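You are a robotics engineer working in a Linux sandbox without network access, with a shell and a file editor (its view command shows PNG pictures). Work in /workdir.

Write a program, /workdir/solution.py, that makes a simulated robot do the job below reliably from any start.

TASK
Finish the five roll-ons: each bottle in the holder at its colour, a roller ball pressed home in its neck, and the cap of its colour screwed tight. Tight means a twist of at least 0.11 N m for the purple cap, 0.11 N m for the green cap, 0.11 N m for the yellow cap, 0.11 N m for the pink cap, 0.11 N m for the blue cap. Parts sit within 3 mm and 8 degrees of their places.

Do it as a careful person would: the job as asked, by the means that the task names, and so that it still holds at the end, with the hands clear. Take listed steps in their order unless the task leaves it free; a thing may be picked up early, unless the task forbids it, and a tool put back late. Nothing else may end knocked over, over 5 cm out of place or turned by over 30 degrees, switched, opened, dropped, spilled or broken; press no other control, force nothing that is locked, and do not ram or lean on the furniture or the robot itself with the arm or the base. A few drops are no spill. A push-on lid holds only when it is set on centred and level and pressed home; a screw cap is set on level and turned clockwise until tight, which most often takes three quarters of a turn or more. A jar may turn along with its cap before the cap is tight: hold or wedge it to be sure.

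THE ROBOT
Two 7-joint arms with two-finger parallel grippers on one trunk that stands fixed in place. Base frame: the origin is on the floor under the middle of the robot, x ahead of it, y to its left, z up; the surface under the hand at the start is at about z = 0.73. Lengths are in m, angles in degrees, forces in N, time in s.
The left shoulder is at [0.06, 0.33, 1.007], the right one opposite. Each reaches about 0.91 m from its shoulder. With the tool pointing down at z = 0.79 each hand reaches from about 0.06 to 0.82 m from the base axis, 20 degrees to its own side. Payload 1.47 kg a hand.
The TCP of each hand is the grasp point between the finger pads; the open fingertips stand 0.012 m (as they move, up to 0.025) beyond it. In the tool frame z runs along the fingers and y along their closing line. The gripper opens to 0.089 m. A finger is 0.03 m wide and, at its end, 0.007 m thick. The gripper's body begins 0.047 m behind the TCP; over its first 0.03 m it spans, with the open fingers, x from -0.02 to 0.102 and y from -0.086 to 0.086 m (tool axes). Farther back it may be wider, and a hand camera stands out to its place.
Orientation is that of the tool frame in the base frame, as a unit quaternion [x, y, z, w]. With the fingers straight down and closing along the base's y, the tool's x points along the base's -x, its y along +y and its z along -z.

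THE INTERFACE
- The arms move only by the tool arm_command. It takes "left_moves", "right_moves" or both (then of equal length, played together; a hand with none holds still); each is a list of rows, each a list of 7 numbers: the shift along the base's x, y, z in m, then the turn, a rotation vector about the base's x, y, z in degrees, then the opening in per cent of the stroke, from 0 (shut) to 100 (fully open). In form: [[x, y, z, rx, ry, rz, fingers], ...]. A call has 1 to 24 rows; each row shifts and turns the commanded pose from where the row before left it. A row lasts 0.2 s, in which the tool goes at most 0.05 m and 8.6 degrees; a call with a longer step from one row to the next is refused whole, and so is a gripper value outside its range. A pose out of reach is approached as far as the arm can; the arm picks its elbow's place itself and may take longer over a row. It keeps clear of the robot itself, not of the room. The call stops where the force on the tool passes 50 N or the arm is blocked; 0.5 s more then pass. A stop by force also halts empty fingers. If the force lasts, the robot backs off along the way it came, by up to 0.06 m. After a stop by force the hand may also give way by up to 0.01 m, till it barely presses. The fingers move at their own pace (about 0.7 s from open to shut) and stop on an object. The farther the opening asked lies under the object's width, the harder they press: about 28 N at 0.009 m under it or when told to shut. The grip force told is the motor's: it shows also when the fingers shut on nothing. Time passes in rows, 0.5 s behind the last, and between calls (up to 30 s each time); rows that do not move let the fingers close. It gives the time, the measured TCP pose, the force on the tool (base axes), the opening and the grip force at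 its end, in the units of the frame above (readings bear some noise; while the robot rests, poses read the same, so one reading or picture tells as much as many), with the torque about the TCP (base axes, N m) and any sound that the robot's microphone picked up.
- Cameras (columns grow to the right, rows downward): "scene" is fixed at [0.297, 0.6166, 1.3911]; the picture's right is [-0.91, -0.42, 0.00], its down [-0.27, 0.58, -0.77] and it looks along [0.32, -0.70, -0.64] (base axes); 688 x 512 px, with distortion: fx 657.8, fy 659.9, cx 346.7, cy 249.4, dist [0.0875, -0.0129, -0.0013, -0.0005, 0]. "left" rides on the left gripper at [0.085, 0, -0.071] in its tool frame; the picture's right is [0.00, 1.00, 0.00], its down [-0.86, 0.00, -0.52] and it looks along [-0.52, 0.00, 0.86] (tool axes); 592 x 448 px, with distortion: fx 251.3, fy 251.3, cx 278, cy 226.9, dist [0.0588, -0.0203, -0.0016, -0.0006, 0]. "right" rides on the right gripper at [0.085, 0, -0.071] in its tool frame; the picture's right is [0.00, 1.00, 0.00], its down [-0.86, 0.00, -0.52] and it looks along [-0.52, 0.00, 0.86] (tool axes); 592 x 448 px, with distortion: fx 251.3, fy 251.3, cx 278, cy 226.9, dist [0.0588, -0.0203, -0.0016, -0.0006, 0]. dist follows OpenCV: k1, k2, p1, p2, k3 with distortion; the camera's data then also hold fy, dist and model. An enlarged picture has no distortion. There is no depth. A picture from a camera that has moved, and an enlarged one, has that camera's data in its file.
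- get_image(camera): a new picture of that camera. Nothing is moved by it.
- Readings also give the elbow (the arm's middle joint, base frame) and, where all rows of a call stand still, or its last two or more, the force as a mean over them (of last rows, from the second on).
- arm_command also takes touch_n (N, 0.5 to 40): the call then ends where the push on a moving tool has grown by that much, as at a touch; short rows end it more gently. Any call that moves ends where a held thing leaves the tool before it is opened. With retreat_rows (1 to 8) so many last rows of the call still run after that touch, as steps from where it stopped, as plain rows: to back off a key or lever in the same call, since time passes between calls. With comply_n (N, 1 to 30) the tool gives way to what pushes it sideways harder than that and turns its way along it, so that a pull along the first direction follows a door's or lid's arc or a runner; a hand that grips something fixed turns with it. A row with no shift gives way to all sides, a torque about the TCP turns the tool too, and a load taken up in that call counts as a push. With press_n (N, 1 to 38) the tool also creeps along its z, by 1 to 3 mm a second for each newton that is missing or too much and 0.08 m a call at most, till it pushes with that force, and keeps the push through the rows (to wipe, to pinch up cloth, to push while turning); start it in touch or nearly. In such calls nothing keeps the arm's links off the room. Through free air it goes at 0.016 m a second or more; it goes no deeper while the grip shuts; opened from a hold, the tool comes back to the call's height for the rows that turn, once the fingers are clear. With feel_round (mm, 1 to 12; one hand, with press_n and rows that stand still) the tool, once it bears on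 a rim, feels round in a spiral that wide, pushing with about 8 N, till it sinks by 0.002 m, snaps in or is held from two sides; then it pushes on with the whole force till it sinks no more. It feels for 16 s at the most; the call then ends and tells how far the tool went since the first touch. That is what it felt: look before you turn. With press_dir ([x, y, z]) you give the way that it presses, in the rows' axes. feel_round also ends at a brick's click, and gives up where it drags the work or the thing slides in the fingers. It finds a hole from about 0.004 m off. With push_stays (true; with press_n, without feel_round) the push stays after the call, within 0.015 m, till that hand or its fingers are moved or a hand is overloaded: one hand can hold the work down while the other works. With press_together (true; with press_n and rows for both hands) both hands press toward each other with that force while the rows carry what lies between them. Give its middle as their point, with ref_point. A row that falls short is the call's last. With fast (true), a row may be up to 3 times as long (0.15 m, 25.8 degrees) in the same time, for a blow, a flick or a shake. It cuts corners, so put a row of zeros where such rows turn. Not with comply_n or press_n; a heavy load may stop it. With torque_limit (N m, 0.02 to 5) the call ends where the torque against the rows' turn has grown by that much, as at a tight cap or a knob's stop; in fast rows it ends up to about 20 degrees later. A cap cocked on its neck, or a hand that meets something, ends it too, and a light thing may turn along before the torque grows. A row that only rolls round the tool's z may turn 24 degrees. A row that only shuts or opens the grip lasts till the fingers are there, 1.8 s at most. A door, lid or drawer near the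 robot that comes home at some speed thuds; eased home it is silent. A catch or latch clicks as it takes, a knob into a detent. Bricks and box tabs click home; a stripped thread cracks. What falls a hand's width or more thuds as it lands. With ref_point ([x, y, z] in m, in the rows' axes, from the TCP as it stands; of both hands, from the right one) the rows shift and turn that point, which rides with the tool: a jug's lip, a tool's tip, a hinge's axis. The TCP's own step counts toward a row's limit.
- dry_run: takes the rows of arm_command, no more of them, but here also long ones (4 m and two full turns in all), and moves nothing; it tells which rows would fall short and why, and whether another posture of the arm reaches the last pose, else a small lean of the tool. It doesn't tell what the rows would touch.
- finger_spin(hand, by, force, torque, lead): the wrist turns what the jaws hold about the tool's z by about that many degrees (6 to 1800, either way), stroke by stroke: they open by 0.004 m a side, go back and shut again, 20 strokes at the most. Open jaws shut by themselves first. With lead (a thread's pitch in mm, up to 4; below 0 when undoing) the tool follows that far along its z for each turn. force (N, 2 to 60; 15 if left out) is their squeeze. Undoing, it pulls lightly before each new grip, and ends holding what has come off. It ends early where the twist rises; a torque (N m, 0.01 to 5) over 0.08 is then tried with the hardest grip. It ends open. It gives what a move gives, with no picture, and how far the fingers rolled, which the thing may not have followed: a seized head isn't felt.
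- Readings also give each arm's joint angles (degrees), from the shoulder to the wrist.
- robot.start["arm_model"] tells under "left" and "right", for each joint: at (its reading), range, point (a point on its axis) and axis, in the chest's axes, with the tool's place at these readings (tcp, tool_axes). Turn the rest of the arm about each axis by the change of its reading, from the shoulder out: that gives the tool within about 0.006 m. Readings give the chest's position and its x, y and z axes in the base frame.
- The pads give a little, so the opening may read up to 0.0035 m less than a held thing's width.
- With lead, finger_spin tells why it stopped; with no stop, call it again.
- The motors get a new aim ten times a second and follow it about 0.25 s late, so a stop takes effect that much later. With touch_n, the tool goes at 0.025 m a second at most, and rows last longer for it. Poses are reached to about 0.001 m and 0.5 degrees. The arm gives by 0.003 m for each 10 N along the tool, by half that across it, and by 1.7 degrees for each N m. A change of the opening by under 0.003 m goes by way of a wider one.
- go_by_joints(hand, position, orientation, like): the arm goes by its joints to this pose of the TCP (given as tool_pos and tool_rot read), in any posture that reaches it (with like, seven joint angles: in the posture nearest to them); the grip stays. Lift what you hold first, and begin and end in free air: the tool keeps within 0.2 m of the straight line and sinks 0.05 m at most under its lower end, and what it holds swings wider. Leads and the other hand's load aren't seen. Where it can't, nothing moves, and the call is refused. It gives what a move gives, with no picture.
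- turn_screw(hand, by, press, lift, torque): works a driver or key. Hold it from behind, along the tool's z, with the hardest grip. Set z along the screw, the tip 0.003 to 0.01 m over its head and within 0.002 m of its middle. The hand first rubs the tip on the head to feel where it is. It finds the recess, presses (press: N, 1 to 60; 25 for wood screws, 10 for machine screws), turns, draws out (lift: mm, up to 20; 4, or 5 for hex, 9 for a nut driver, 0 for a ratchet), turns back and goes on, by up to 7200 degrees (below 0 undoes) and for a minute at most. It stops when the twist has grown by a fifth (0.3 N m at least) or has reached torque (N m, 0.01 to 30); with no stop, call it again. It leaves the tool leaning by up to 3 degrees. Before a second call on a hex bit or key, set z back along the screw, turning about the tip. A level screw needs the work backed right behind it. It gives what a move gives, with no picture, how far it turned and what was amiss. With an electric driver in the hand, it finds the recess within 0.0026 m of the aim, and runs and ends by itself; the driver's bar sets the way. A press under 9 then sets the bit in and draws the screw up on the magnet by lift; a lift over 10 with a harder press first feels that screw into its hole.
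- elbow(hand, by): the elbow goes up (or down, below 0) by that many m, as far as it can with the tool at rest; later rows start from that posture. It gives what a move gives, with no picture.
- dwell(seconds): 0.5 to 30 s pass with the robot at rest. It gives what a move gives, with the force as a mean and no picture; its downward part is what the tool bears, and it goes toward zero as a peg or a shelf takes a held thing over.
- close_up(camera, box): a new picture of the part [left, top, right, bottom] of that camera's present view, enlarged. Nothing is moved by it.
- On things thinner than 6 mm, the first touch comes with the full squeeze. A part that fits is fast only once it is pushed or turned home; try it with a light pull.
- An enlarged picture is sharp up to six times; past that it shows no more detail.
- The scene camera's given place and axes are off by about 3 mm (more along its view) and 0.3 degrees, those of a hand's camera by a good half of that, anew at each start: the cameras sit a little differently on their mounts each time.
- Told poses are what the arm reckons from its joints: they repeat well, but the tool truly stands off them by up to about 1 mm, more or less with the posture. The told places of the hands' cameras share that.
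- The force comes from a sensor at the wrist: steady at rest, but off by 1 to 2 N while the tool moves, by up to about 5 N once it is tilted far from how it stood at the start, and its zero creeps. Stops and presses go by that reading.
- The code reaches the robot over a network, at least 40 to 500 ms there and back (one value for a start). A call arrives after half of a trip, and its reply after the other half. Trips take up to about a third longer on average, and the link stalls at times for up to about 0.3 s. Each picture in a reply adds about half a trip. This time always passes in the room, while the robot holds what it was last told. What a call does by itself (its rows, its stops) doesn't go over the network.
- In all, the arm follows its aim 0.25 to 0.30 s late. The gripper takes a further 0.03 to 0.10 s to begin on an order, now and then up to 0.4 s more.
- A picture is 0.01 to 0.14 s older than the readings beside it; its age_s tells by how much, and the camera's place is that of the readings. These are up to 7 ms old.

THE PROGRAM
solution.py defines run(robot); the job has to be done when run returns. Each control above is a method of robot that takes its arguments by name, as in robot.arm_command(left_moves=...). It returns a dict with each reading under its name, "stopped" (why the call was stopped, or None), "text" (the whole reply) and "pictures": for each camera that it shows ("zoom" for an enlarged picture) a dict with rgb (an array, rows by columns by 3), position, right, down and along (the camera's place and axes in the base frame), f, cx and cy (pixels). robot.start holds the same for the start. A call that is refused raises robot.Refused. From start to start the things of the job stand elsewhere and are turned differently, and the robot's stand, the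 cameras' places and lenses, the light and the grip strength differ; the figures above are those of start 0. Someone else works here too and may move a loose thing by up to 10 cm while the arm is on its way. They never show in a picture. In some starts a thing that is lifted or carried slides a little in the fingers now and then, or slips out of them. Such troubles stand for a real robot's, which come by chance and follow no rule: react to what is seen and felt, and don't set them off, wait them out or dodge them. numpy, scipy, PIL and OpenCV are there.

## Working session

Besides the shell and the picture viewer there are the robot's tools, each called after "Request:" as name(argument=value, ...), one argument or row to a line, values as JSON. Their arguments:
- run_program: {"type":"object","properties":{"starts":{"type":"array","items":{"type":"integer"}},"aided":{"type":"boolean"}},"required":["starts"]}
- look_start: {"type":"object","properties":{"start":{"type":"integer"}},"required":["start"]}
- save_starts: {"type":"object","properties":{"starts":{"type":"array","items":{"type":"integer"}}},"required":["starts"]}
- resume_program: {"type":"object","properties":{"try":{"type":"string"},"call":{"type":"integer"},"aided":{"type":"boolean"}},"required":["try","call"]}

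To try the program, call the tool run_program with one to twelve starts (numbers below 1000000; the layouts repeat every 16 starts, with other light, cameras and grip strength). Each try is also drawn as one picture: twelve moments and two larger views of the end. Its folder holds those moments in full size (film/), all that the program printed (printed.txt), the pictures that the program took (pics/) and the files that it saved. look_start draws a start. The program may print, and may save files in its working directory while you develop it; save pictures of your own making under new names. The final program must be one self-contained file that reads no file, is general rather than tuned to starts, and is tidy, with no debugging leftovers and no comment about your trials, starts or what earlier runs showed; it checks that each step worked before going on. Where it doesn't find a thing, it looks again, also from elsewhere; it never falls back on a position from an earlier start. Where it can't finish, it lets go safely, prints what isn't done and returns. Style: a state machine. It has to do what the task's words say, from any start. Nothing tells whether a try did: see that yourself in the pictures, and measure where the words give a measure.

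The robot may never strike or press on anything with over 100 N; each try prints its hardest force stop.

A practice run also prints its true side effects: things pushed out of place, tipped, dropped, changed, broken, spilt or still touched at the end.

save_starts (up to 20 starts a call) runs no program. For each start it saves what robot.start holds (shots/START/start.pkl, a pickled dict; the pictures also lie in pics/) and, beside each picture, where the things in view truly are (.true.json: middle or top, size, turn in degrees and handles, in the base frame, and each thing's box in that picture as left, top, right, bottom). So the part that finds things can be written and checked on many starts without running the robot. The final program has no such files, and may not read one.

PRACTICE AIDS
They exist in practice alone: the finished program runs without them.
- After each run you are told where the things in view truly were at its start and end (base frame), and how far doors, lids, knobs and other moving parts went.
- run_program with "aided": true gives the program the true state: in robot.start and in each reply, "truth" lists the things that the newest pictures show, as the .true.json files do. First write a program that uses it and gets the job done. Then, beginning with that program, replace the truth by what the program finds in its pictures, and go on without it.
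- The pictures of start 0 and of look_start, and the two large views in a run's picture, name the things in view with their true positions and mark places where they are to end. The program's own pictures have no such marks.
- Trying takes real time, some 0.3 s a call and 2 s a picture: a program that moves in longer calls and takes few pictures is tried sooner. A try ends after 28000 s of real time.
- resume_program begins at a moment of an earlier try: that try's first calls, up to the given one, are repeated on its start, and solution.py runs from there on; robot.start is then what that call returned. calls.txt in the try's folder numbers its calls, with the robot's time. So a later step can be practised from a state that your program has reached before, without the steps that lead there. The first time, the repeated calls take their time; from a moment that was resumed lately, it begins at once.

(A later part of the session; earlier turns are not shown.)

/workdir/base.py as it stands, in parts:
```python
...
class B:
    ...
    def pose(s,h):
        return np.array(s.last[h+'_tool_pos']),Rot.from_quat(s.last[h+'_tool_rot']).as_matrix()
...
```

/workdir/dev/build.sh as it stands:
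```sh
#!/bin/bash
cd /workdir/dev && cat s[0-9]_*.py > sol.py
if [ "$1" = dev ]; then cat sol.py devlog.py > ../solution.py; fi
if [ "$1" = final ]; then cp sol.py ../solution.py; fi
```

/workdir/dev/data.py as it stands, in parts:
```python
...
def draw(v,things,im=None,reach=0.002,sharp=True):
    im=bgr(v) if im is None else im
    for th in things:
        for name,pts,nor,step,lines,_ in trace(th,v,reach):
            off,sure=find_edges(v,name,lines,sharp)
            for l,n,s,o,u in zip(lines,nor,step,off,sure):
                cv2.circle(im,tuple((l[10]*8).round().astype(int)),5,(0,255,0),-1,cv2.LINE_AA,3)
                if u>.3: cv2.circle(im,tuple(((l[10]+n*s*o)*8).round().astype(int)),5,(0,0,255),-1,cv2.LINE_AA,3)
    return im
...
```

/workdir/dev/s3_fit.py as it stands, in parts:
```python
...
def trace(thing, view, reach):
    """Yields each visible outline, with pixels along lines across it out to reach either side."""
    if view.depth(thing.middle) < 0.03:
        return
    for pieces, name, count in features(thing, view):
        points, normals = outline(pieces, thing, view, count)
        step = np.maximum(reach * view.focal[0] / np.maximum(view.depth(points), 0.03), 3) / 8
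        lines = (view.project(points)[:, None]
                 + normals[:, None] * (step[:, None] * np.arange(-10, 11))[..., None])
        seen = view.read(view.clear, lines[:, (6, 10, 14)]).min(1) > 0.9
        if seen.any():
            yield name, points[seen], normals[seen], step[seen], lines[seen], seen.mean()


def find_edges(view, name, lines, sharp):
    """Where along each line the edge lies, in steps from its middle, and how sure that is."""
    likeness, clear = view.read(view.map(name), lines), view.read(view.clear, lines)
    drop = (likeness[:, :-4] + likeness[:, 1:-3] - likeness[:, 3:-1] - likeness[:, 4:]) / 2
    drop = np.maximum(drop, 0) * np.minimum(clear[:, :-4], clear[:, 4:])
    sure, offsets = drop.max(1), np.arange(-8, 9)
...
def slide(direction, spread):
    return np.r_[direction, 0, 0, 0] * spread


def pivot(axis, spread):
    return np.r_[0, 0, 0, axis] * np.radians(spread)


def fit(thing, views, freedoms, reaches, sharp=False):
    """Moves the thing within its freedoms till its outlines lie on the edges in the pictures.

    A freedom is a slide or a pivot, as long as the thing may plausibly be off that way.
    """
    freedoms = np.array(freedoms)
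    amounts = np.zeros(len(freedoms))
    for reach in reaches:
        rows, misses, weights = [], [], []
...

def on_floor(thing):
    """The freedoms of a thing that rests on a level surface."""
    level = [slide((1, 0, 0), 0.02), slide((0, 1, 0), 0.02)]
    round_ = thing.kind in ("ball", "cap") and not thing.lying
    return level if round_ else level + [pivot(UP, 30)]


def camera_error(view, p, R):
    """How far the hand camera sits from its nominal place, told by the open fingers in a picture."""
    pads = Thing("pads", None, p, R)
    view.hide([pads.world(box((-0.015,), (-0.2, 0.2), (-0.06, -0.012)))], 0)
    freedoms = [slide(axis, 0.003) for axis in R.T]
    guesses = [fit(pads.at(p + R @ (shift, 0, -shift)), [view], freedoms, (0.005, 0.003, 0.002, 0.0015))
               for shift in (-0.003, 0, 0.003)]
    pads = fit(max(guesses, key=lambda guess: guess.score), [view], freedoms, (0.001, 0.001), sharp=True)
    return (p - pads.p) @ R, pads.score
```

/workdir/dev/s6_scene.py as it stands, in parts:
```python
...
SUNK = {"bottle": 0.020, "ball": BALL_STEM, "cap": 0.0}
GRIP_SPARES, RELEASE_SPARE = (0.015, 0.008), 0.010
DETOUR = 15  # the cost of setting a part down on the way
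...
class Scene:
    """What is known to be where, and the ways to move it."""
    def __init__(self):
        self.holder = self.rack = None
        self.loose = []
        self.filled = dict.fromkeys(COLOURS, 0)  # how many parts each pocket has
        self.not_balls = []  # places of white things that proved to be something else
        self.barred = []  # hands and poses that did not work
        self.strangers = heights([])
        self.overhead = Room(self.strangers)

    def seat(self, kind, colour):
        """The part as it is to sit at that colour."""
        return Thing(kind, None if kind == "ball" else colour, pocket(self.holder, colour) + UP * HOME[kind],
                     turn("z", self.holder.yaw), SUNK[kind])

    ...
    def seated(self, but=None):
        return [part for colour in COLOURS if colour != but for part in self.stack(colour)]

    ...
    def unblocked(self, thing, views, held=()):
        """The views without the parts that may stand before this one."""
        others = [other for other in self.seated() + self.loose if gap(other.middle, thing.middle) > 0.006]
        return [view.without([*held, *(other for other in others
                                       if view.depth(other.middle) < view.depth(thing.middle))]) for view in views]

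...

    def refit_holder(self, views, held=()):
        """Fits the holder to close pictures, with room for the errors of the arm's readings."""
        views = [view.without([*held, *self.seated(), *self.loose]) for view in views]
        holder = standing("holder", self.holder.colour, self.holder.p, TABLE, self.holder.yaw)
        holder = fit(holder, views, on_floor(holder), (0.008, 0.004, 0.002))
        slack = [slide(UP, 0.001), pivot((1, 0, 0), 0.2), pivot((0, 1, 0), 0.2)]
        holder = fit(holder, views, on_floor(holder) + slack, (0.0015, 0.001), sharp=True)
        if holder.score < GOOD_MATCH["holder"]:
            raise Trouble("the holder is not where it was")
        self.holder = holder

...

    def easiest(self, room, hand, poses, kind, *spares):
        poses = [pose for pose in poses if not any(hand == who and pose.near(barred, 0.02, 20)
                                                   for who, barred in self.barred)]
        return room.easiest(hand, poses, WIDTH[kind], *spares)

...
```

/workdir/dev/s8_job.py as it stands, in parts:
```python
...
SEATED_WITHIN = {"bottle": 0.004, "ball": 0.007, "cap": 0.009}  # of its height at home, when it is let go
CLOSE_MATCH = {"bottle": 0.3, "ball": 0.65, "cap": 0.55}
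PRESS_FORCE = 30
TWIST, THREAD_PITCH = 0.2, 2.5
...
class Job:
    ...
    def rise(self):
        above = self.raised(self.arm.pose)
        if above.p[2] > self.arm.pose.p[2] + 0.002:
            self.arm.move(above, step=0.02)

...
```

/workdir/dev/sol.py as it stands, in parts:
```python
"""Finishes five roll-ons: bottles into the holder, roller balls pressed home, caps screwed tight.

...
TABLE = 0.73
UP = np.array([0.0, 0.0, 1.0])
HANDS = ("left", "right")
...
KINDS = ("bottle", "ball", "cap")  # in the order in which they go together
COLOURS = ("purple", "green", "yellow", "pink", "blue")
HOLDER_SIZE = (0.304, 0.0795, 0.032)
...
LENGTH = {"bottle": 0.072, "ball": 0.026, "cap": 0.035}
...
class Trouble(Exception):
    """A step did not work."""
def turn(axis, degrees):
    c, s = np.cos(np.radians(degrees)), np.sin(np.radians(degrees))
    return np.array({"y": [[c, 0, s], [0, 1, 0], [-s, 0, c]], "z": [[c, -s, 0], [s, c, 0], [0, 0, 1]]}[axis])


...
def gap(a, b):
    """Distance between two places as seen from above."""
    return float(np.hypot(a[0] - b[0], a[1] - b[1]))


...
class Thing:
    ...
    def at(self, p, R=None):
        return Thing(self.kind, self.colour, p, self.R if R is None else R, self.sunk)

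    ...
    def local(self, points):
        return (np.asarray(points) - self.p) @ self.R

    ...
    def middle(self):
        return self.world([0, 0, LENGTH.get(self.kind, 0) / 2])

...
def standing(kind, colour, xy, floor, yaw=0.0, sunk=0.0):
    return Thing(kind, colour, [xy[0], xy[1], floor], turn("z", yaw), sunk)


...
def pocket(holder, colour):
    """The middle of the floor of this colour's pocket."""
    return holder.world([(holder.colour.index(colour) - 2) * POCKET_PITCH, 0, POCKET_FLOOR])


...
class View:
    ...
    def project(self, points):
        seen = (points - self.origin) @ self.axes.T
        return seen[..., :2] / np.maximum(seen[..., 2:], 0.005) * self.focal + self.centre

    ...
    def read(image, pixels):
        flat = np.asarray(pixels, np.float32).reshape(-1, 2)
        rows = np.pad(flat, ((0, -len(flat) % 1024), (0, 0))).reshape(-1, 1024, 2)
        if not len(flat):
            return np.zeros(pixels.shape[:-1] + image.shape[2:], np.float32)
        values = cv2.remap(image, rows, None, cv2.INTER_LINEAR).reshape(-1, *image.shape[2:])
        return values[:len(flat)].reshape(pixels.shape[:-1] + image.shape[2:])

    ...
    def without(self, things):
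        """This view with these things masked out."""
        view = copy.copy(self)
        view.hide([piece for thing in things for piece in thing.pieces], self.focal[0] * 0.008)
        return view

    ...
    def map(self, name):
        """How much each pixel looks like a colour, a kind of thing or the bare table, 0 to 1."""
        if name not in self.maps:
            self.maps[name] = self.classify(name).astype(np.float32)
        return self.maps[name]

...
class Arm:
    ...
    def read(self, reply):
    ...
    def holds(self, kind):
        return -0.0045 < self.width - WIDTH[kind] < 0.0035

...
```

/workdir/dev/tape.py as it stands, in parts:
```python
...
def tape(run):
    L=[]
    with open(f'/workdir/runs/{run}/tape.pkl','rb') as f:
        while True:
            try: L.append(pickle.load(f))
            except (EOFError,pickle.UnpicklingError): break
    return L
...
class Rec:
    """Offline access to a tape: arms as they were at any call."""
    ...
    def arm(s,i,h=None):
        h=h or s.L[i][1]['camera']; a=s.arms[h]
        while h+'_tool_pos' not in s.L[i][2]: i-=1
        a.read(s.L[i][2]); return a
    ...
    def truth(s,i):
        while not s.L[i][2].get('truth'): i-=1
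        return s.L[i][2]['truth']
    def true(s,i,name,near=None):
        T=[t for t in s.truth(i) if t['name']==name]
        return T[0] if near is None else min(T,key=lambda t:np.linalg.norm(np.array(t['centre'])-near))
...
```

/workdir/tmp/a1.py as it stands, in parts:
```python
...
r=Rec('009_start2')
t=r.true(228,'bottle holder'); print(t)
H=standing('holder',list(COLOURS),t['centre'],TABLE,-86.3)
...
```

View /workdir/tmp/a.png

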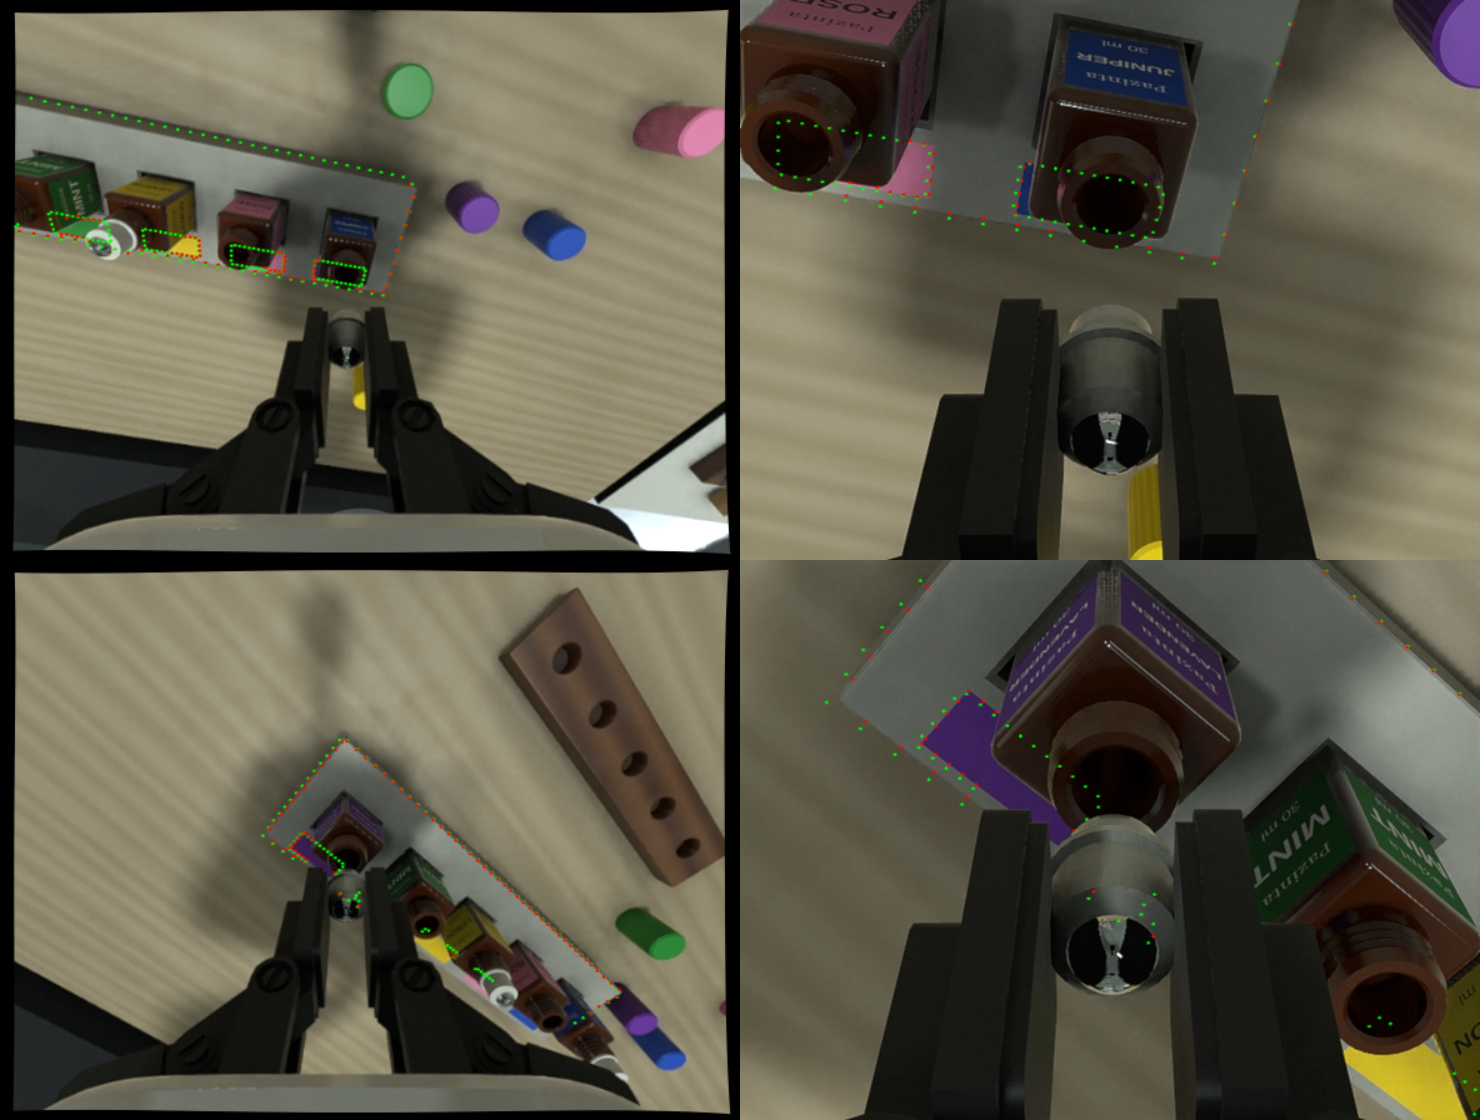

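```bash
cd /workdir; cat > tmp/a2.py <<'E'
import sys; sys.path.insert(0,'/workdir/dev')
from tape import *
L=tape('009_start2')
last={h:np.array(L[0][2][h+'_tool_pos']) for h in HANDS}; cmd={h:last[h].copy() for h in HANDS}
for i,(n,k,o) in enumerate(L):
    if n not in('arm_command','dwell','finger_spin'): continue
    for h in HANDS:
        p=np.array(o[h+'_tool_pos'])
        if h+'_moves' in k or (n=='dwell' and np.abs(p-last[h]).max()>1e-4):
            rows=np.array(k.get(h+'_moves',[[0]*7])); d=rows[:,:3].sum(0); cmd[h]+=d
            if o['stopped']: cmd[h]=p.copy()
            if 190<i<235 or 322<i<378: print(i,n[:5],h[0],len(rows),(d*1e3).round(1),'err',((p-last[h]-d)*1e3).round(1),'cum',((p-cmd[h])*1e3).round(1),k.get('touch_n',''),'STOP' if o['stopped'] else '')
        last[h]=p
E
python3 tmp/a2.py
```

```text
194 arm_c r 7 [143.3  83.    0.6] err [ 0.3  0.4 -0.7] cum [ 0.6  1.7 -0.5]  
195 dwell r 1 [0. 0. 0.] err [-0.1 -0.4  0.2] cum [ 0.5  1.3 -0.3]  
198 arm_c r 3 [ 0.  -0.8  0.5] err [ 0.2 -0.3  0.5] cum [0.6 1.  0.2]  
199 arm_c r 21 [  -0.2    0.3 -103.4] err [-0.2 -0.3 -0.1] cum [0.4 0.7 0.1] 5 
200 arm_c r 2 [0. 0. 0.] err [0.2 0.  0.7] cum [0.6 0.7 0.8]  
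201 arm_c r 8 [  0.   0. 115.] err [-0.5  0.  -0. ] cum [0.1 0.7 0.8]  
202 arm_c r 7 [-149.9   33.2    0. ] err [ 0.1 -0.2 -0.8] cum [ 0.2  0.5 -0. ]  
203 dwell r 1 [0. 0. 0.] err [0.2 0.  0. ] cum [ 0.4  0.5 -0. ]  
206 arm_c r 3 [-0.4 -1.   0. ] err [-0.3 -0.4  0.8] cum [0.  0.2 0.8]  
207 arm_c r 8 [  0.3   0.4 -35.3] err [-0.2  0.1 -0.7] cum [-0.2  0.3  0. ] 5 
208 arm_c r 24 [  0.2  -0.1 -32.3] err [ 0.8  0.1 20.9] cum [0. 0. 0.] 17 STOP
209 arm_c r 2 [0. 0. 0.] err [-0.7 -0.2  0. ] cum [-0.7 -0.2  0. ]  
210 arm_c r 4 [ 0.   0.  35.1] err [-0.2 -0.3  0.1] cum [-0.9 -0.5  0.1]  
211 arm_c r 3 [ 0.7  1.3 -1.3] err [0.3 0.3 0. ] cum [-0.6 -0.2  0.1]  
217 arm_c r 5 [90.3 50.5  0.8] err [-0.2  0.3  0. ] cum [-0.8  0.1  0.1]  
218 dwell r 1 [0. 0. 0.] err [-0.1 -0.2  0.2] cum [-0.9 -0.1  0.3]  
221 arm_c r 3 [ 1.  -1.7 -0.2] err [0.5 0.1 0.3] cum [-0.5  0.   0.6]  
222 arm_c r 23 [  -0.5   -0.1 -110.2] err [-0.2 -0.2 -0.7] cum [-0.7 -0.1 -0.1] 5 
223 arm_c r 2 [0. 0. 0.] err [0.  0.  0.1] cum [-0.7 -0.1 -0. ]  
224 arm_c r 9 [  0.   0. 122.] err [ 0.1  0.2 -0.4] cum [-0.6  0.1 -0.4]  
225 arm_c r 8 [ -83.9 -165.1    0.4] err [-0.9  0.1 -0.5] cum [-1.5  0.2 -0.9]  
226 dwell l 1 [0. 0. 0.] err [ 0.   0.1 -0.1] cum [ 1.1 -0.3 -0.5]  
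226 dwell r 1 [0. 0. 0.] err [0.2 0.  0. ] cum [-1.3  0.2 -0.9]  
229 arm_c r 3 [-0.2  0.6  0. ] err [ 0.2 -0.6  0. ] cum [-1.2 -0.4 -0.9]  
230 arm_c r 7 [ -0.2   0.6 -34.5] err [1.1 0.5 1. ] cum [-0.1  0.1  0.1] 5 
231 arm_c r 24 [ -1.1  -0.5 -34. ] err [ 1.7  0.6 20.8] cum [0. 0. 0.] 17 STOP
232 arm_c r 2 [0. 0. 0.] err [-1.1  0.3  0. ] cum [-1.1  0.3  0. ]  
233 arm_c r 4 [ 0.   0.  36.2] err [ 0.3 -0.6  0. ] cum [-0.8 -0.3  0. ]  
234 arm_c r 3 [ 1.4  0.1 -1.3] err [-0.2  0.2 -0.1] cum [-1.  -0.1 -0.1]  
325 arm_c r 10 [-143.7 -232.1   -0.3] err [-0.1  0.3  0.5] cum [-0.6 -0.6  0. ]  
326 dwell l 1 [0. 0. 0.] err [0.  0.2 0. ] cum [-1.3 -0.2 -0.3]  
329 arm_c r 3 [ 0.5 -1.4 -0.5] err [-0.1  0.5 -0.5] cum [-0.7 -0.1 -0.4]  
330 arm_c r 22 [   0.1   -0.5 -106.3] err [ 0.  -0.2  1.3] cum [-0.6 -0.4  0.8] 5 
331 arm_c r 2 [0. 0. 0.] err [0. 0. 0.] cum [-0.6 -0.4  0.8]  
332 arm_c r 9 [  0.   0. 122.] err [-0.4  0.3 -0.1] cum [-1.  -0.1  0.7]  
333 arm_c r 9 [147.9 175.1   0.1] err [0.4 0.  0.2] cum [-0.7 -0.   0.9]  
334 dwell l 1 [0. 0. 0.] err [ 0.1 -0.1  0. ] cum [-1.3 -0.2 -0.3]  
334 dwell r 1 [0. 0. 0.] err [-0.1 -0.1 -0.2] cum [-0.8 -0.1  0.7]  
337 arm_c r 3 [ 0.2 -0.1  0. ] err [-0.2  0.1  0.1] cum [-0.9  0.   0.8]  
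338 arm_c r 7 [  0.2  -0.1 -31.7] err [-0.2  0.1 -0.5] cum [-1.1  0.1  0.3] 5 
339 arm_c r 24 [  0.2  -0.1 -28.5] err [-0.1 -0.1 15.1] cum [0. 0. 0.] 5 STOP
340 arm_c r 2 [0. 0. 0.] err [0. 0. 0.] cum [0. 0. 0.]  
341 arm_c r 4 [ 0.   0.  29.4] err [-0.2 -0.4 -0. ] cum [-0.2 -0.4 -0. ]  
342 arm_c r 3 [-0.2  0.8 -0.3] err [ 0.  -0.   0.3] cum [-0.2 -0.4  0.3]  
346 arm_c r 3 [ 0.3 -0.8 -0.3] err [-0.2 -0.1  0.1] cum [-0.4 -0.6  0.4]  
347 arm_c r 7 [  0.2   0.1 -30.6] err [ 0.4  0.1 -0.9] cum [ 0.1 -0.5 -0.5] 5 
349 arm_c r 4 [ 0.   0.  36.2] err [-0.7  0.2 -0.1] cum [-0.9  0.6 -5.4]  
350 arm_c r 6 [ 0.2 -0.4  0.1] err [0.2 0.  0.2] cum [-0.7  0.6 -5.2]  
351 dwell r 1 [0. 0. 0.] err [0.  0.1 0. ] cum [-0.7  0.7 -5.2]  
356 arm_c r 10 [  41.8 -258.6   -0.3] err [-0.2  0.3  0. ] cum [-1.   1.  -5.2]  
360 arm_c r 3 [-0.8 -0.6 -0. ] err [0.3 0.1 0.2] cum [-0.6  1.  -5. ]  
361 arm_c r 22 [  -0.3   -0.1 -107. ] err [-0.1 -0.2 -0.8] cum [-0.7  0.8 -5.8] 5 
362 arm_c r 2 [0. 0. 0.] err [-0.2  0.   0.1] cum [-0.9  0.8 -5.7]  
363 arm_c r 9 [  0.   0. 122.] err [-0.1 -0.2 -0.1] cum [-1.   0.6 -5.8]  
364 arm_c r 7 [-33.5 143.6   0.1] err [0.2 0.1 0.3] cum [-0.8  0.7 -5.5]  
365 dwell r 1 [0. 0. 0.] err [ 0.  -0.1 -0.1] cum [-0.8  0.6 -5.6]  
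368 arm_c r 3 [1.7 0.8 0. ] err [ 0.2 -0.1  0. ] cum [-0.6  0.5 -5.6]  
369 arm_c r 7 [ -0.2   0.1 -30.9] err [ 0.5 -0.2  0.1] cum [-0.1  0.2 -5.5] 5 
370 arm_c r 24 [ -0.5   0.2 -29.1] err [ 0.4 -0.2 22.1] cum [0. 0. 0.] 5 STOP
371 arm_c r 4 [ 0.   0.  38.7] err [-0.4  0.6  0.2] cum [-0.4  0.6  0.2]  
372 dwell r 1 [0. 0. 0.] err [-0.1  0.  -0.1] cum [-0.5  0.6  0.1]  
375 arm_c r 3 [-0.2 -0.3  0. ] err [0.2 0.3 0. ] cum [-0.3  0.9  0.1]  
376 arm_c r 7 [ -0.2  -0.3 -32. ] err [ 0.6 -0.5 -0.2] cum [ 0.4  0.5 -0.1] 5 
377 arm_c r 24 [ -0.6   0.5 -28.8] err [ 0.7  0.3 21.7] cum [0. 0. 0.] 5 STOP
```

```bash
cd /workdir; python3 - <<'E'
import re
p='dev/s3_fit.py'; s=open(p).read()
old=s[s.index('def fit(thing'):s.index('def on_floor')]
new='''def fit_together(sights, freedoms, reaches, sharp=False):
    """Moves things as one body till their outlines lie on the edges in the pictures.

    Sights are pairs of a thing and its views; the first thing is given back, as it was moved.
    A freedom is a slide or a pivot, as long as the body may plausibly be off that way.
    """
    freedoms = np.array(freedoms)
    amounts = np.zeros(len(freedoms))
    for reach in reaches:
        centre, rows, misses, weights = sights[0][0].middle, [], [], []
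        for view, (name, points, normals, step, lines) in traces(sights, reach):
            offset, sure = find_edges(view, name, lines, sharp)
            moves = freedoms[:, None, :3] + np.cross(freedoms[:, None, 3:], points - centre)
            pixels = (view.project(points + 1e-3 * moves) - lines[:, 10]) * 1e3
            rows.append((pixels * normals).sum(2).T / step[:, None])
            misses.append(offset)
            weights.append(sure)
        if not rows:
            break
        rows, misses, weights = np.vstack(rows), np.concatenate(misses), np.concatenate(weights)
        change = np.zeros(len(freedoms))
        for tolerance in (8, 4, 2.5, 2):
            trusted = rows.T * (weights / (1 + ((misses - rows @ change) / tolerance) ** 2) ** 2 / 16)
            change = np.linalg.solve(trusted @ rows + np.eye(len(freedoms)), trusted @ misses - amounts)
        amounts += change
        twist = change @ freedoms
        spin = Rotation.from_rotvec(twist[3:]).as_matrix()
        sights = [(thing.at(centre + twist[:3] + spin @ (thing.p - centre), spin @ thing.R), views)
                  for thing, views in sights]
    thing = copy.copy(sights[0][0])
    thing.score = match(sights)
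    return thing


def fit(thing, views, freedoms, reaches, sharp=False):
    return fit_together([(thing, views)], freedoms, reaches, sharp)


def match(sights, reach=0.002):
    """How well the things' outlines agree with the pictures, 0 to 1."""
    total = count = 0.0
    for view, (name, *_, lines) in traces(sights, reach):
        likeness = view.read(view.map(name), lines[:, (3, 5, 15, 17)])
        total += (likeness[:, :2].mean(1) - likeness[:, 2:].mean(1)).sum()
        count += len(lines)
    return total / max(count, 40)


def best_fit(guesses):
    return max(guesses, key=lambda guess: guess.score)


'''
s=s.replace(old,new)
s=s.replace('''        seen = view.read(view.clear, lines[:, (6, 10, 14)]).min(1) > 0.9
        if seen.any():
            yield name, points[seen], normals[seen], step[seen], lines[seen], seen.mean()
''','''        seen = view.read(view.clear, lines[:, (6, 10, 14)]).min(1) > 0.9
        if thing.kind == "holder":  # its shaded sides do not stand out from the table
            seen &= thing.local(points)[:, 2] > HOLDER_SIZE[2] - 1e-4
        if seen.any():
            yield name, points[seen], normals[seen], step[seen], lines[seen]


def traces(sights, reach):
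    return ((view, found) for thing, views in sights for view in views for found in trace(thing, view, reach))
''')
s=s.replace("fit(max(guesses, key=lambda guess: guess.score), [view]","fit(best_fit(guesses), [view]")
open(p,'w').write(s)
p='dev/data.py'; s=open(p).read(); s=s.replace("step,lines,_ in trace","step,lines in trace"); open(p,'w').write(s)
E
cat > dev/cases.py <<'E'
"""Close looks from tapes, with the true state."""
from tape import *
def cases(run):
    r=Rec(run); state=None; out=[]
    for l in r.log:
        m=re.match(r'\[ *(\d+) +[\d.]+\] ([A-Z_]+) (\w+) (\w+)$',l)
        if m: state=(m[2],m[3])
        m=re.match(r'\[ *(\d+) +[\d.]+\] +holder \[([^\]]*)\] yaw (\S+)',l)
        if m and state[0] in('ALIGN','CHECK'): out.append((int(m[1]),*state))
    return r,out
def true_scene(r,i,yaw=None):
    """Scene from the truth; also the true held part"""
    T=r.truth(i); sc=Scene(); h=[t for t in r.L[0][2]['truth'] if t['name']=='bottle holder'][0]
    h=([t for t in T if t['name']=='bottle holder'] or [h])[0]
    sc.holder=standing('holder',list(COLOURS),h['centre'],TABLE,h['yaw'] if yaw is None else yaw)
    a=r.arm(i); held=[]; seen={}
    for j in range(i+1):
        for t in r.L[j][2].get('truth') or []:
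            if t['name'].split()[-1] in('bottle','cap'): seen[t['name']]=t
    balls=[t for t in T if t['name']=='roller ball']
    for t in list(seen.values())+balls:
        c,k=t['name'].split(); c=None if k=='ball' else c; p=np.array(t['centre'])
        th=standing(k,c,p,p[2]-LENGTH[k]/2,t['yaw'])
        if np.linalg.norm(p-a.pose.p)<0.04 and a.holds(k): held.append(th); continue
        for col in COLOURS:
            if gap(p,pocket(sc.holder,col))<0.004 and abs(p[2]-sc.seat(k,col).middle[2])<0.008:
                sc.filled[col]=max(sc.filled[col],KINDS.index(k)+1); break
        else: sc.loose.append(th)
    return sc,held
E
python3 - <<'E'
p='/workdir/dev/s6_scene.py'; s=open(p).read()
old=s[s.index('    def refit_holder'):s.index('    def easiest')]
new='''    def sights(self, views, held=()):
        """The holder and the parts in it, each with its own unblocked views."""
        sights = [(self.holder, [view.without([*held, *self.seated(), *self.loose]) for view in views])]
        for colour in COLOURS:
            stack = self.stack(colour)
            sights += [(part, self.unblocked(part, views, [*held, *stack[index + 1:]]))
                       for index, part in enumerate(stack) if part.kind == "bottle" or colour in self.tight]
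        return sights

    def refit_holder(self, views, held=()):
        """Fits the holder, with what is in it, to close pictures; the arm's readings may be a little off."""
        self.holder = self.holder.at(np.r_[self.holder.p[:2], TABLE])
        for spread, reaches in ((0.002, (0.003, 0.002)), (0.02, (0.012, 0.008, 0.004, 0.002))):
            freedoms = [slide((1, 0, 0), spread), slide((0, 1, 0), spread), pivot(UP, 200 * spread)]
            holder = fit_together(self.sights(views, held), freedoms, reaches)
            if holder.score > CLOSE_MATCH["holder"]:
                self.holder = holder
                self.holder = fit_together(self.sights(views, held), [*freedoms, slide(UP, 0.0004)],
                                           (0.0015, 0.001), sharp=True)
                return
        raise Trouble("the holder is not where it was")

    def refit_seated(self, kind, colour, views, held=(), rise=0.0002):
        """The part in this colour's stack as close pictures show it; it may stand higher by about rise."""
        part = self.seat(kind, colour)
        views = self.unblocked(part, views, [*held, *self.stack(colour)[KINDS.index(kind) + 1:]])
        freedoms = [slide((1, 0, 0), 0.0006), slide((0, 1, 0), 0.0006), slide(UP, rise)]
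        freedoms += [pivot(UP, 2)] * (kind == "bottle")
        part = best_fit(fit(part.at(part.p + UP * start), views, freedoms, (0.004, 0.002)) for start in (0, rise))
        return fit(part, views, freedoms, (0.0015, 0.001), sharp=True)

'''
s=s.replace(old,new)
s=s.replace('''        self.not_balls = []''','''        self.tight = set()  # colours whose caps are screwed tight
        self.not_balls = []''')
s=s.replace('''GRIP_SPARES, RELEASE''','''CLOSE_MATCH = {"bottle": 0.3, "ball": 0.65, "cap": 0.55, "holder": 0.3}
GRIP_SPARES, RELEASE''')
open(p,'w').write(s)
p='/workdir/dev/s8_job.py'; s=open(p).read()
s=s.replace('CLOSE_MATCH = {"bottle": 0.3, "ball": 0.65, "cap": 0.55}\n','')
open(p,'w').write(s)
E
dev/build.sh
cat > tmp/a3.py <<'E'
import sys,time; sys.path.insert(0,'/workdir/dev')
from cases import *
rng=np.random.default_rng(0); big=float(sys.argv[1]); E=[]
for run in sys.argv[2:]:
    r,C=cases(run); y0=float(re.search(r'holder .*? yaw (\S+)',' '.join(r.log[:6]))[1])
    for i,st,col in C:
        sc,held=true_scene(r,i,y0); H=sc.holder; V=[r.view(i-1),r.view(i)]; p0=pocket(H,col)
        a=rng.uniform(0,360); sc.holder=H.at(H.p+turn('z',a)@(big*1e-3,0,0),turn('z',rng.normal()*.2*big)@H.R)
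        t0=time.time()
        try: sc.refit_holder(V,held)
        except Trouble: print(run,i,st,col,'LOST'); continue
        e=(pocket(sc.holder,col)-p0)*1e3; E.append([*e,sc.holder.yaw-y0,sc.holder.score,time.time()-t0,r.arm(i).hand=='left',int(run[9:])])
        if np.hypot(*e[:2])>2 or sc.holder.score<.45: print(run,i,st,col,np.round(E[-1],2))
E=np.array(E)
for k in np.unique(E[:,6:],axis=0):
    F=E[(E[:,6:]==k).all(1)]; print(k,len(F),F.mean(0)[:6].round(2),F.std(0)[:5].round(2),F[:,4].min().round(2))
E
python3 tmp/a3.py 1 009_start2 009_start0 009_start6
```

```text
009_start2 81 CHECK purple [ 1.92 -1.06 -0.42 -0.14  0.75  0.16  0.    2.  ]
009_start2 255 ALIGN purple [ 1.28 -1.25 -0.02  0.12  0.43  0.28  0.    2.  ]
[0. 0.] 18 [ 0.1  -1.25 -0.39 -0.12  0.69  0.23] [0.5  0.26 0.27 0.15 0.12] 0.54
[0. 2.] 24 [ 0.76 -0.69 -0.47  0.12  0.69  0.22] [0.47 0.4  0.29 0.17 0.15] 0.43
[0. 6.] 15 [ 0.17 -0.07 -0.08  0.27  0.82  0.17] [0.7  0.22 0.09 0.12 0.04] 0.74
[1. 0.] 22 [-0.49 -0.68 -0.27 -0.1   0.73  0.19] [0.42 0.24 0.3  0.27 0.1 ] 0.54
[1. 2.] 9 [ 0.66  0.52 -0.3  -0.05  0.74  0.2 ] [0.24 0.42 0.19 0.23 0.14] 0.57
[1. 6.] 49 [ 0.96  0.28 -0.25  0.15  0.91  0.13] [0.48 0.24 0.15 0.09 0.07] 0.76
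```

```bash
cd /workdir; (python3 tmp/a3.py 4 009_start2 009_start0 > tmp/o1.txt &  python3 tmp/a3.py 10 009_start2 009_start0 > tmp/o2.txt; wait); tail -n 30 tmp/o1.txt tmp/o2.txt
```

```text
==> tmp/o1.txt <==
009_start2 81 CHECK purple [ 1.92 -1.06 -0.42 -0.15  0.75  0.16  0.    2.  ]
009_start2 255 ALIGN purple [ 1.99 -1.11 -0.02 -0.1   0.47  0.37  0.    2.  ]
009_start2 322 CHECK green [1.07 1.85 0.14 0.34 0.42 0.29 0.   2.  ]
009_start0 45 ALIGN pink [-0.84  3.03 -0.03 -0.23  0.68  0.07  0.    0.  ]
[0. 0.] 18 [ 0.1  -1.03 -0.35 -0.12  0.67  0.24] [0.54 1.03 0.24 0.16 0.1 ] 0.55
[0. 2.] 24 [ 0.81 -0.56 -0.44  0.12  0.68  0.25] [0.52 0.63 0.32 0.17 0.16] 0.42
[1. 0.] 22 [-0.37 -0.53 -0.26 -0.01  0.7   0.2 ] [0.63 0.62 0.28 0.4  0.12] 0.5
[1. 2.] 9 [ 0.64  0.51 -0.29 -0.01  0.74  0.22] [0.26 0.43 0.19 0.28 0.14] 0.57

==> tmp/o2.txt <==
009_start2 54 CHECK pink [ 1.72 -5.75  0.11  0.26  0.43  0.16  0.    2.  ]
009_start2 81 CHECK purple [ 1.91 -1.06 -0.43 -0.15  0.75  0.21  0.    2.  ]
009_start2 100 ALIGN green [ 0.86 -9.9  -0.26 -0.42  0.63  0.1   1.    2.  ]
009_start2 123 ALIGN yellow [ 0.33  8.53 -0.04  0.18  0.59  0.17  1.    2.  ]
009_start2 255 ALIGN purple [ 1.34 -1.23  0.02  0.1   0.43  0.37  0.    2.  ]
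009_start0 54 CHECK pink [-1.47 -1.72 -0.11  0.92  0.5   0.12  0.    0.  ]
009_start0 183 ALIGN green [ 0.12 -8.39 -0.14 -0.03  0.45  0.2   1.    0.  ]
009_start0 399 ALIGN blue [-0.43 -2.5  -0.22 -1.4   0.54  0.25  0.    0.  ]
[0. 0.] 18 [ 0.02 -1.38 -0.34 -0.14  0.66  0.3 ] [0.6  0.38 0.23 0.4  0.13] 0.5
[0. 2.] 24 [ 0.78 -0.91 -0.46  0.13  0.67  0.31] [0.5  1.08 0.32 0.17 0.16] 0.43
[1. 0.] 22 [-0.46 -1.02 -0.26 -0.1   0.72  0.24] [0.45 1.62 0.3  0.29 0.12] 0.45
[1. 2.] 9 [ 0.67  0.25 -0.31 -0.11  0.67  0.27] [0.19 4.39 0.2  0.26 0.12] 0.57
```

```bash
cd /workdir; python3 - <<'E'
p='dev/s3_fit.py'; s=open(p).read()
s=s.replace('''    """How well the things' outlines agree with the pictures, 0 to 1."""
    total = count = 0.0
    for view, (name, *_, lines) in traces(sights, reach):
        likeness = view.read(view.map(name), lines[:, (3, 5, 15, 17)])
        total += (likeness[:, :2].mean(1) - likeness[:, 2:].mean(1)).sum()
        count += len(lines)
''','''    """How well the things' outlines agree with the pictures, 0 to 1. For the holder, colours alone count."""
    total = count = 0.0
    for view, (name, *_, lines) in traces(sights, reach):
        if name in COLOURS or sights[0][0].kind != "holder":
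            likeness = view.read(view.map(name), lines[:, (3, 5, 15, 17)])
            total += (likeness[:, :2].mean(1) - likeness[:, 2:].mean(1)).sum()
            count += len(lines)
''')
open(p,'w').write(s)
p='/workdir/dev/s6_scene.py'; s=open(p).read()
old=s[s.index('    def sights'):s.index('    def refit_seated')]
new='''    def sights(self, holder, views, held=()):
        """The holder at this pose and the parts in it, each with its own unblocked views."""
        scene = copy.copy(self)
        scene.holder = holder
        sights = [(holder, [view.without([*held, *scene.seated(), *self.loose]) for view in views])]
        for colour in COLOURS:
            stack = scene.stack(colour)
            sights += [(part, scene.unblocked(part, views, [*held, *stack[index + 1:]]))
                       for index, part in enumerate(stack) if part.kind == "bottle" or colour in self.tight]
        return sights

    def refit_holder(self, views, held=()):
        """Fits the holder, with what is in it, to close pictures; the arm's readings may be a little off."""
        holder = standing("holder", self.holder.colour, self.holder.p, TABLE, self.holder.yaw)
        slack = [slide((1, 0, 0), 0.002), slide((0, 1, 0), 0.002), pivot(UP, 0.4)]
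        moved = fit_together(self.sights(holder, views, held), on_floor(holder), (0.014, 0.01, 0.006, 0.004))
        stayed, moved = (fit_together(self.sights(guess, views, held), slack, (0.003, 0.002))
                         for guess in (holder, moved))
        holder = moved if moved.score > stayed.score + 0.04 else stayed
        holder = fit_together(self.sights(holder, views, held), [*slack, slide(UP, 0.0004)], (0.0015, 0.001), True)
        if holder.score < CLOSE_MATCH["holder"]:
            raise Trouble("the holder is not where it was")
        self.holder = holder

'''
s=s.replace(old,new)
open(p,'w').write(s)
E
dev/build.sh; sed -i 's/sc.holder.score<.45/sc.holder.score<.6/' tmp/a3.py; (python3 tmp/a3.py 1 009_start2 009_start0 009_start6 > tmp/o1.txt &  (python3 tmp/a3.py 10 009_start2 009_start0 > tmp/o2.txt;  python3 tmp/a3.py 22 009_start2 > tmp/o3.txt); wait); tail -n 40 tmp/o1.txt tmp/o2.txt tmp/o3.txt
```

```text
==> tmp/o1.txt <==
009_start2 81 CHECK purple [ 1.92 -1.06 -0.42 -0.14  0.91  0.24  0.    2.  ]
009_start2 255 ALIGN purple [ 1.9  -1.13 -0.05 -0.11  0.74  0.38  0.    2.  ]
[0. 0.] 18 [ 0.1  -1.25 -0.39 -0.13  0.89  0.37] [0.5  0.27 0.27 0.15 0.04] 0.84
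[0. 2.] 24 [ 0.78 -0.68 -0.47  0.11  0.87  0.34] [0.51 0.39 0.29 0.18 0.08] 0.72
[0. 6.] 15 [ 0.17 -0.07 -0.08  0.27  0.97  0.25] [0.7  0.22 0.09 0.12 0.02] 0.93
[1. 0.] 22 [-0.49 -0.68 -0.27 -0.1   0.9   0.29] [0.42 0.24 0.3  0.27 0.05] 0.76
[1. 2.] 9 [ 0.66  0.52 -0.3  -0.05  0.92  0.32] [0.24 0.42 0.19 0.23 0.05] 0.85
[1. 6.] 49 [ 0.96  0.28 -0.25  0.15  0.96  0.2 ] [0.48 0.24 0.15 0.09 0.03] 0.89

==> tmp/o2.txt <==
009_start2 81 CHECK purple [ 1.93 -1.06 -0.41 -0.15  0.91  0.24  0.    2.  ]
009_start2 255 ALIGN purple [ 1.91 -1.14 -0.04 -0.11  0.73  0.4   0.    2.  ]
[0. 0.] 18 [ 0.1  -1.25 -0.39 -0.13  0.89  0.37] [0.5  0.26 0.27 0.16 0.04] 0.84
[0. 2.] 24 [ 0.78 -0.68 -0.47  0.12  0.87  0.35] [0.52 0.39 0.29 0.18 0.08] 0.72
[1. 0.] 22 [-0.5  -0.68 -0.27 -0.11  0.9   0.29] [0.42 0.24 0.3  0.28 0.05] 0.77
[1. 2.] 9 [ 0.67  0.52 -0.3  -0.07  0.92  0.32] [0.24 0.42 0.19 0.23 0.05] 0.85

==> tmp/o3.txt <==
009_start2 45 ALIGN pink LOST
009_start2 54 CHECK pink [  1.86 -18.09   0.01   0.02   0.32   0.2    0.     2.  ]
009_start2 81 CHECK purple [ 1.92 -1.06 -0.41 -0.16  0.91  0.23  0.    2.  ]
009_start2 96 ALIGN green [  1.39 -13.42  -0.11  -0.27   0.44   0.22   1.     2.  ]
009_start2 100 ALIGN green [ 0.8  -9.9  -0.21 -0.22  0.47  0.16  1.    2.  ]
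009_start2 123 ALIGN yellow [ 0.2  14.05 -0.09 -0.27  0.46  0.24  1.    2.  ]
009_start2 127 ALIGN yellow LOST
009_start2 136 CHECK yellow LOST
009_start2 178 ALIGN blue LOST
009_start2 182 ALIGN blue LOST
009_start2 255 ALIGN purple LOST
009_start2 284 ALIGN pink LOST
009_start2 293 CHECK pink LOST
009_start2 309 ALIGN green LOST
009_start2 313 ALIGN green LOST
009_start2 322 CHECK green LOST
009_start2 336 ALIGN yellow LOST
009_start2 345 CHECK yellow LOST
009_start2 353 CHECK yellow LOST
009_start2 374 ALIGN blue LOST
[0. 2.] 13 [ 0.88 -2.02 -0.44  0.12  0.83  0.32] [0.58 4.65 0.23 0.21 0.16] 0.32
[1. 2.] 5 [ 0.77 -1.66 -0.22 -0.24  0.63  0.27] [0.38 9.62 0.2  0.22 0.21] 0.44
```

```bash
cd /workdir; sed -i 's/"holder": 0.3}\nGRIP//' dev/s6_scene.py; python3 - <<'E'
p='/workdir/dev/s6_scene.py'; s=open(p).read()
s=s.replace('"cap": 0.55, "holder": 0.3}','"cap": 0.55, "holder": 0.56}')
open(p,'w').write(s)
E
dev/build.sh
cat > tmp/a4.py <<'E'
import sys,time; sys.path.insert(0,'/workdir/dev')
from cases import *
E=[]
for run in sys.argv[1:]:
    r,C=cases(run); y0=float(re.search(r'holder .*? yaw (\S+)',' '.join(r.log[:6]))[1])
    for i,st,col in C:
        sc,held=true_scene(r,i,y0); V=[r.view(i-1),r.view(i)]
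        if not sc.filled[col]: continue
        kind=KINDS[sc.filled[col]-1]
        sc.refit_holder(V,held); seat=sc.seat(kind,col)
        t=r.true(i,str(seat),seat.middle); th=sc.refit_seated(kind,col,V,held,rise=0.0002 if st=='ALIGN' else 0.005)
        e0=(seat.middle-t['centre'])*1e3; e1=(th.middle-t['centre'])*1e3
        E.append([*e0,*e1,th.score,KINDS.index(kind),r.arm(i).hand=='left',int(run[9:])])
        if run!='009_start6' or i<330: print(run[4:],i,st,col,kind,r.arm(i).hand[0],e0.round(1),e1.round(1),round(th.score,2),t['tilt'])
E
python3 tmp/a4.py 009_start2 009_start0 009_start6 | sort -k5,5 -k1,1 -k6,6 -s
```

```text
start0 219 CHECK yellow ball l [-0.4  0.6 -0.9] [0.2 0.1 0.1] 0.69 0
start0 242 CHECK pink ball l [-1.1  0.9 -1.8] [-0.4  0.1 -1.6] 0.71 4
start0 295 CHECK purple ball l [-0.2 -0.3 -0.1] [ 0.1 -0.2 -0.3] 0.77 1
start0 271 CHECK green ball r [ 0.3 -0.9 -0.1] [ 0.6 -0.5  0.9] 0.75 0
start0 412 CHECK blue ball r [-2.7 -1.3 -6.6] [-1.9 -1.  -3.8] 0.79 12
start0 436 CHECK blue ball r [-2.6 -1.4 -6.9] [-1.8 -0.5 -3.9] 0.93 12
start0 552 ALIGN pink ball r [-0.5  0.1 -1.6] [-0.1 -0.6 -1.6] 0.7 3
start0 556 ALIGN pink ball r [-0.4  0.3 -1.6] [ 0.1 -0.4 -1.6] 0.71 3
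start0 587 ALIGN yellow ball r [0.4 0.  0.1] [0.7 0.2 0.3] 0.75 0
start0 594 ALIGN yellow ball r [ 0.5 -0.2 -0.1] [ 0.6 -0.  -0.1] 0.75 0
start2 293 CHECK pink ball l [ 0.5  1.1 -0.5] [0.7 0.8 0.3] 0.73 1
start2 214 CHECK yellow ball r [ 1.   0.1 -0.5] [ 0.9 -0.3  0.8] 0.72 1
start2 237 CHECK blue ball r [ 0.2 -0.2 -0.6] [ 0.7 -0.   0.1] 0.78 1
start2 264 CHECK purple ball r [ 0.2 -0.7 -0.3] [ 0.2 -0.6  0.1] 0.76 1
start2 322 CHECK green ball r [-0.2 -1.  -0.7] [ 0.2 -0.8 -0.8] 0.73 1
start2 336 ALIGN yellow ball r [ 0.7  0.3 -1. ] [ 0.  -0.7 -0.9] 0.7 0
start2 367 ALIGN blue ball r [ 0.2  0.2 -0.5] [ 0.3  0.2 -0.3] 0.83 0
start2 374 ALIGN blue ball r [ 0.1 -0.8 -0.6] [ 0.2 -0.7 -0.4] 0.83 0
start0 93 CHECK purple bottle l [ 0.1  0.5 -0.2] [-0.1  0.1 -0.8] 0.66 0
start0 120 CHECK yellow bottle l [ 0.4 -0.2 -0.3] [ 0.3 -0.3 -0.4] 0.51 0
start0 196 CHECK green bottle l [ 0.1 -0.5 -0.1] [ 0.1 -0.4 -0.4] 0.38 0
start0 210 ALIGN yellow bottle l [ 0.8  0.4 -0.9] [ 0.2  1.2 -0.7] 0.58 0
start0 233 ALIGN pink bottle l [-1.3 -0.1 -0.8] [-0.1 -0.2 -0.8] 0.46 0
start0 54 CHECK pink bottle r [-0.2 -1.1 -0.2] [-0.1 -1.  -0.2] 0.79 0
start0 168 CHECK blue bottle r [-0.5 -1.6 -0.8] [-0.3 -1.3 -0.2] 0.7 0
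start0 258 ALIGN green bottle r [ 0.6 -1.  -0.4] [ 0.6 -1.1 -0.4] 0.24 0
start0 262 ALIGN green bottle r [ 0.5 -0.9 -0.3] [ 0.5 -1.1 -0.3] 0.41 0
start0 285 ALIGN purple bottle r [-0.1 -0.2 -0.1] [ 0.9 -1.  -0.1] 0.42 0
start0 399 ALIGN blue bottle r [-0.4 -1.3 -0.7] [-0.3 -1.1 -0.5] 0.7 0
start0 403 ALIGN blue bottle r [-0.3 -1.1 -0.5] [-0.4 -1.  -0.5] 0.71 0
start2 109 CHECK green bottle l [ 0.   0.8 -0.1] [-0.3  0.8 -0.5] 0.45 0
start2 136 CHECK yellow bottle l [ 0.4  0.9 -0.2] [ 0.2  0.9 -0.5] 0.56 0
start2 280 ALIGN pink bottle l [-0.6  1.2 -0.6] [-0.3  1.2 -0.4] 0.56 0
start2 284 ALIGN pink bottle l [-0.3  1.  -0.5] [-0.1  1.  -0.5] 0.57 0
start2 54 CHECK pink bottle r [ 0.  -0.1 -0.3] [ 0.  -0.1 -0.5] 0.84 0
start2 81 CHECK purple bottle r [ 0.4 -0.3 -0.4] [ 0.6 -0.4 -0.1] 0.66 0
start2 191 CHECK blue bottle r [ 0.5 -1.  -0.7] [ 0.7 -0.7 -0.1] 0.61 0
start2 205 ALIGN yellow bottle r [ 1.3  0.4 -0.6] [ 0.9 -0.3 -0.4] 0.6 0
start2 228 ALIGN blue bottle r [ 0.6 -1.2 -0.8] [ 0.6 -1.  -0.6] 0.67 0
start2 251 ALIGN purple bottle r [-0.1 -0.2 -0. ] [ 1.  -0.   0.2] 0.42 0
start2 255 ALIGN purple bottle r [ 0.5 -0.4 -0. ] [ 0.9 -0.4 -0. ] 0.43 0
start2 309 ALIGN green bottle r [ 0.3 -0.4 -0.5] [ 0.6 -0.4 -0.3] 0.13 0
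start2 313 ALIGN green bottle r [ 0.1 -0.5 -0.3] [ 0.1 -0.7 -0.3] 0.19 0
start6 263 CHECK yellow bottle l [-0.2 -0.1 -0.4] [-0.1 -0.2 -0.4] 0.8 0
start6 312 CHECK blue bottle l [-0.2  0.6 -0.4] [-0.   0.4 -0.1] 0.84 0
start0 565 CHECK pink cap r [-0.5  0.1 -6.5] [ 0.4 -0.   0.6] 0.99 0
start0 573 CHECK pink cap r [ 0.2 -0.9 -0.3] [ 0.5 -0.6  0.9] 0.97 0
start2 345 CHECK yellow cap r [-0.2  0.1 -6.9] [ 0.2 -0.4  0.6] 0.97 0
start2 353 CHECK yellow cap r [-0.3  0.4 -0.8] [0.2 0.5 0.5] 0.93 0
```

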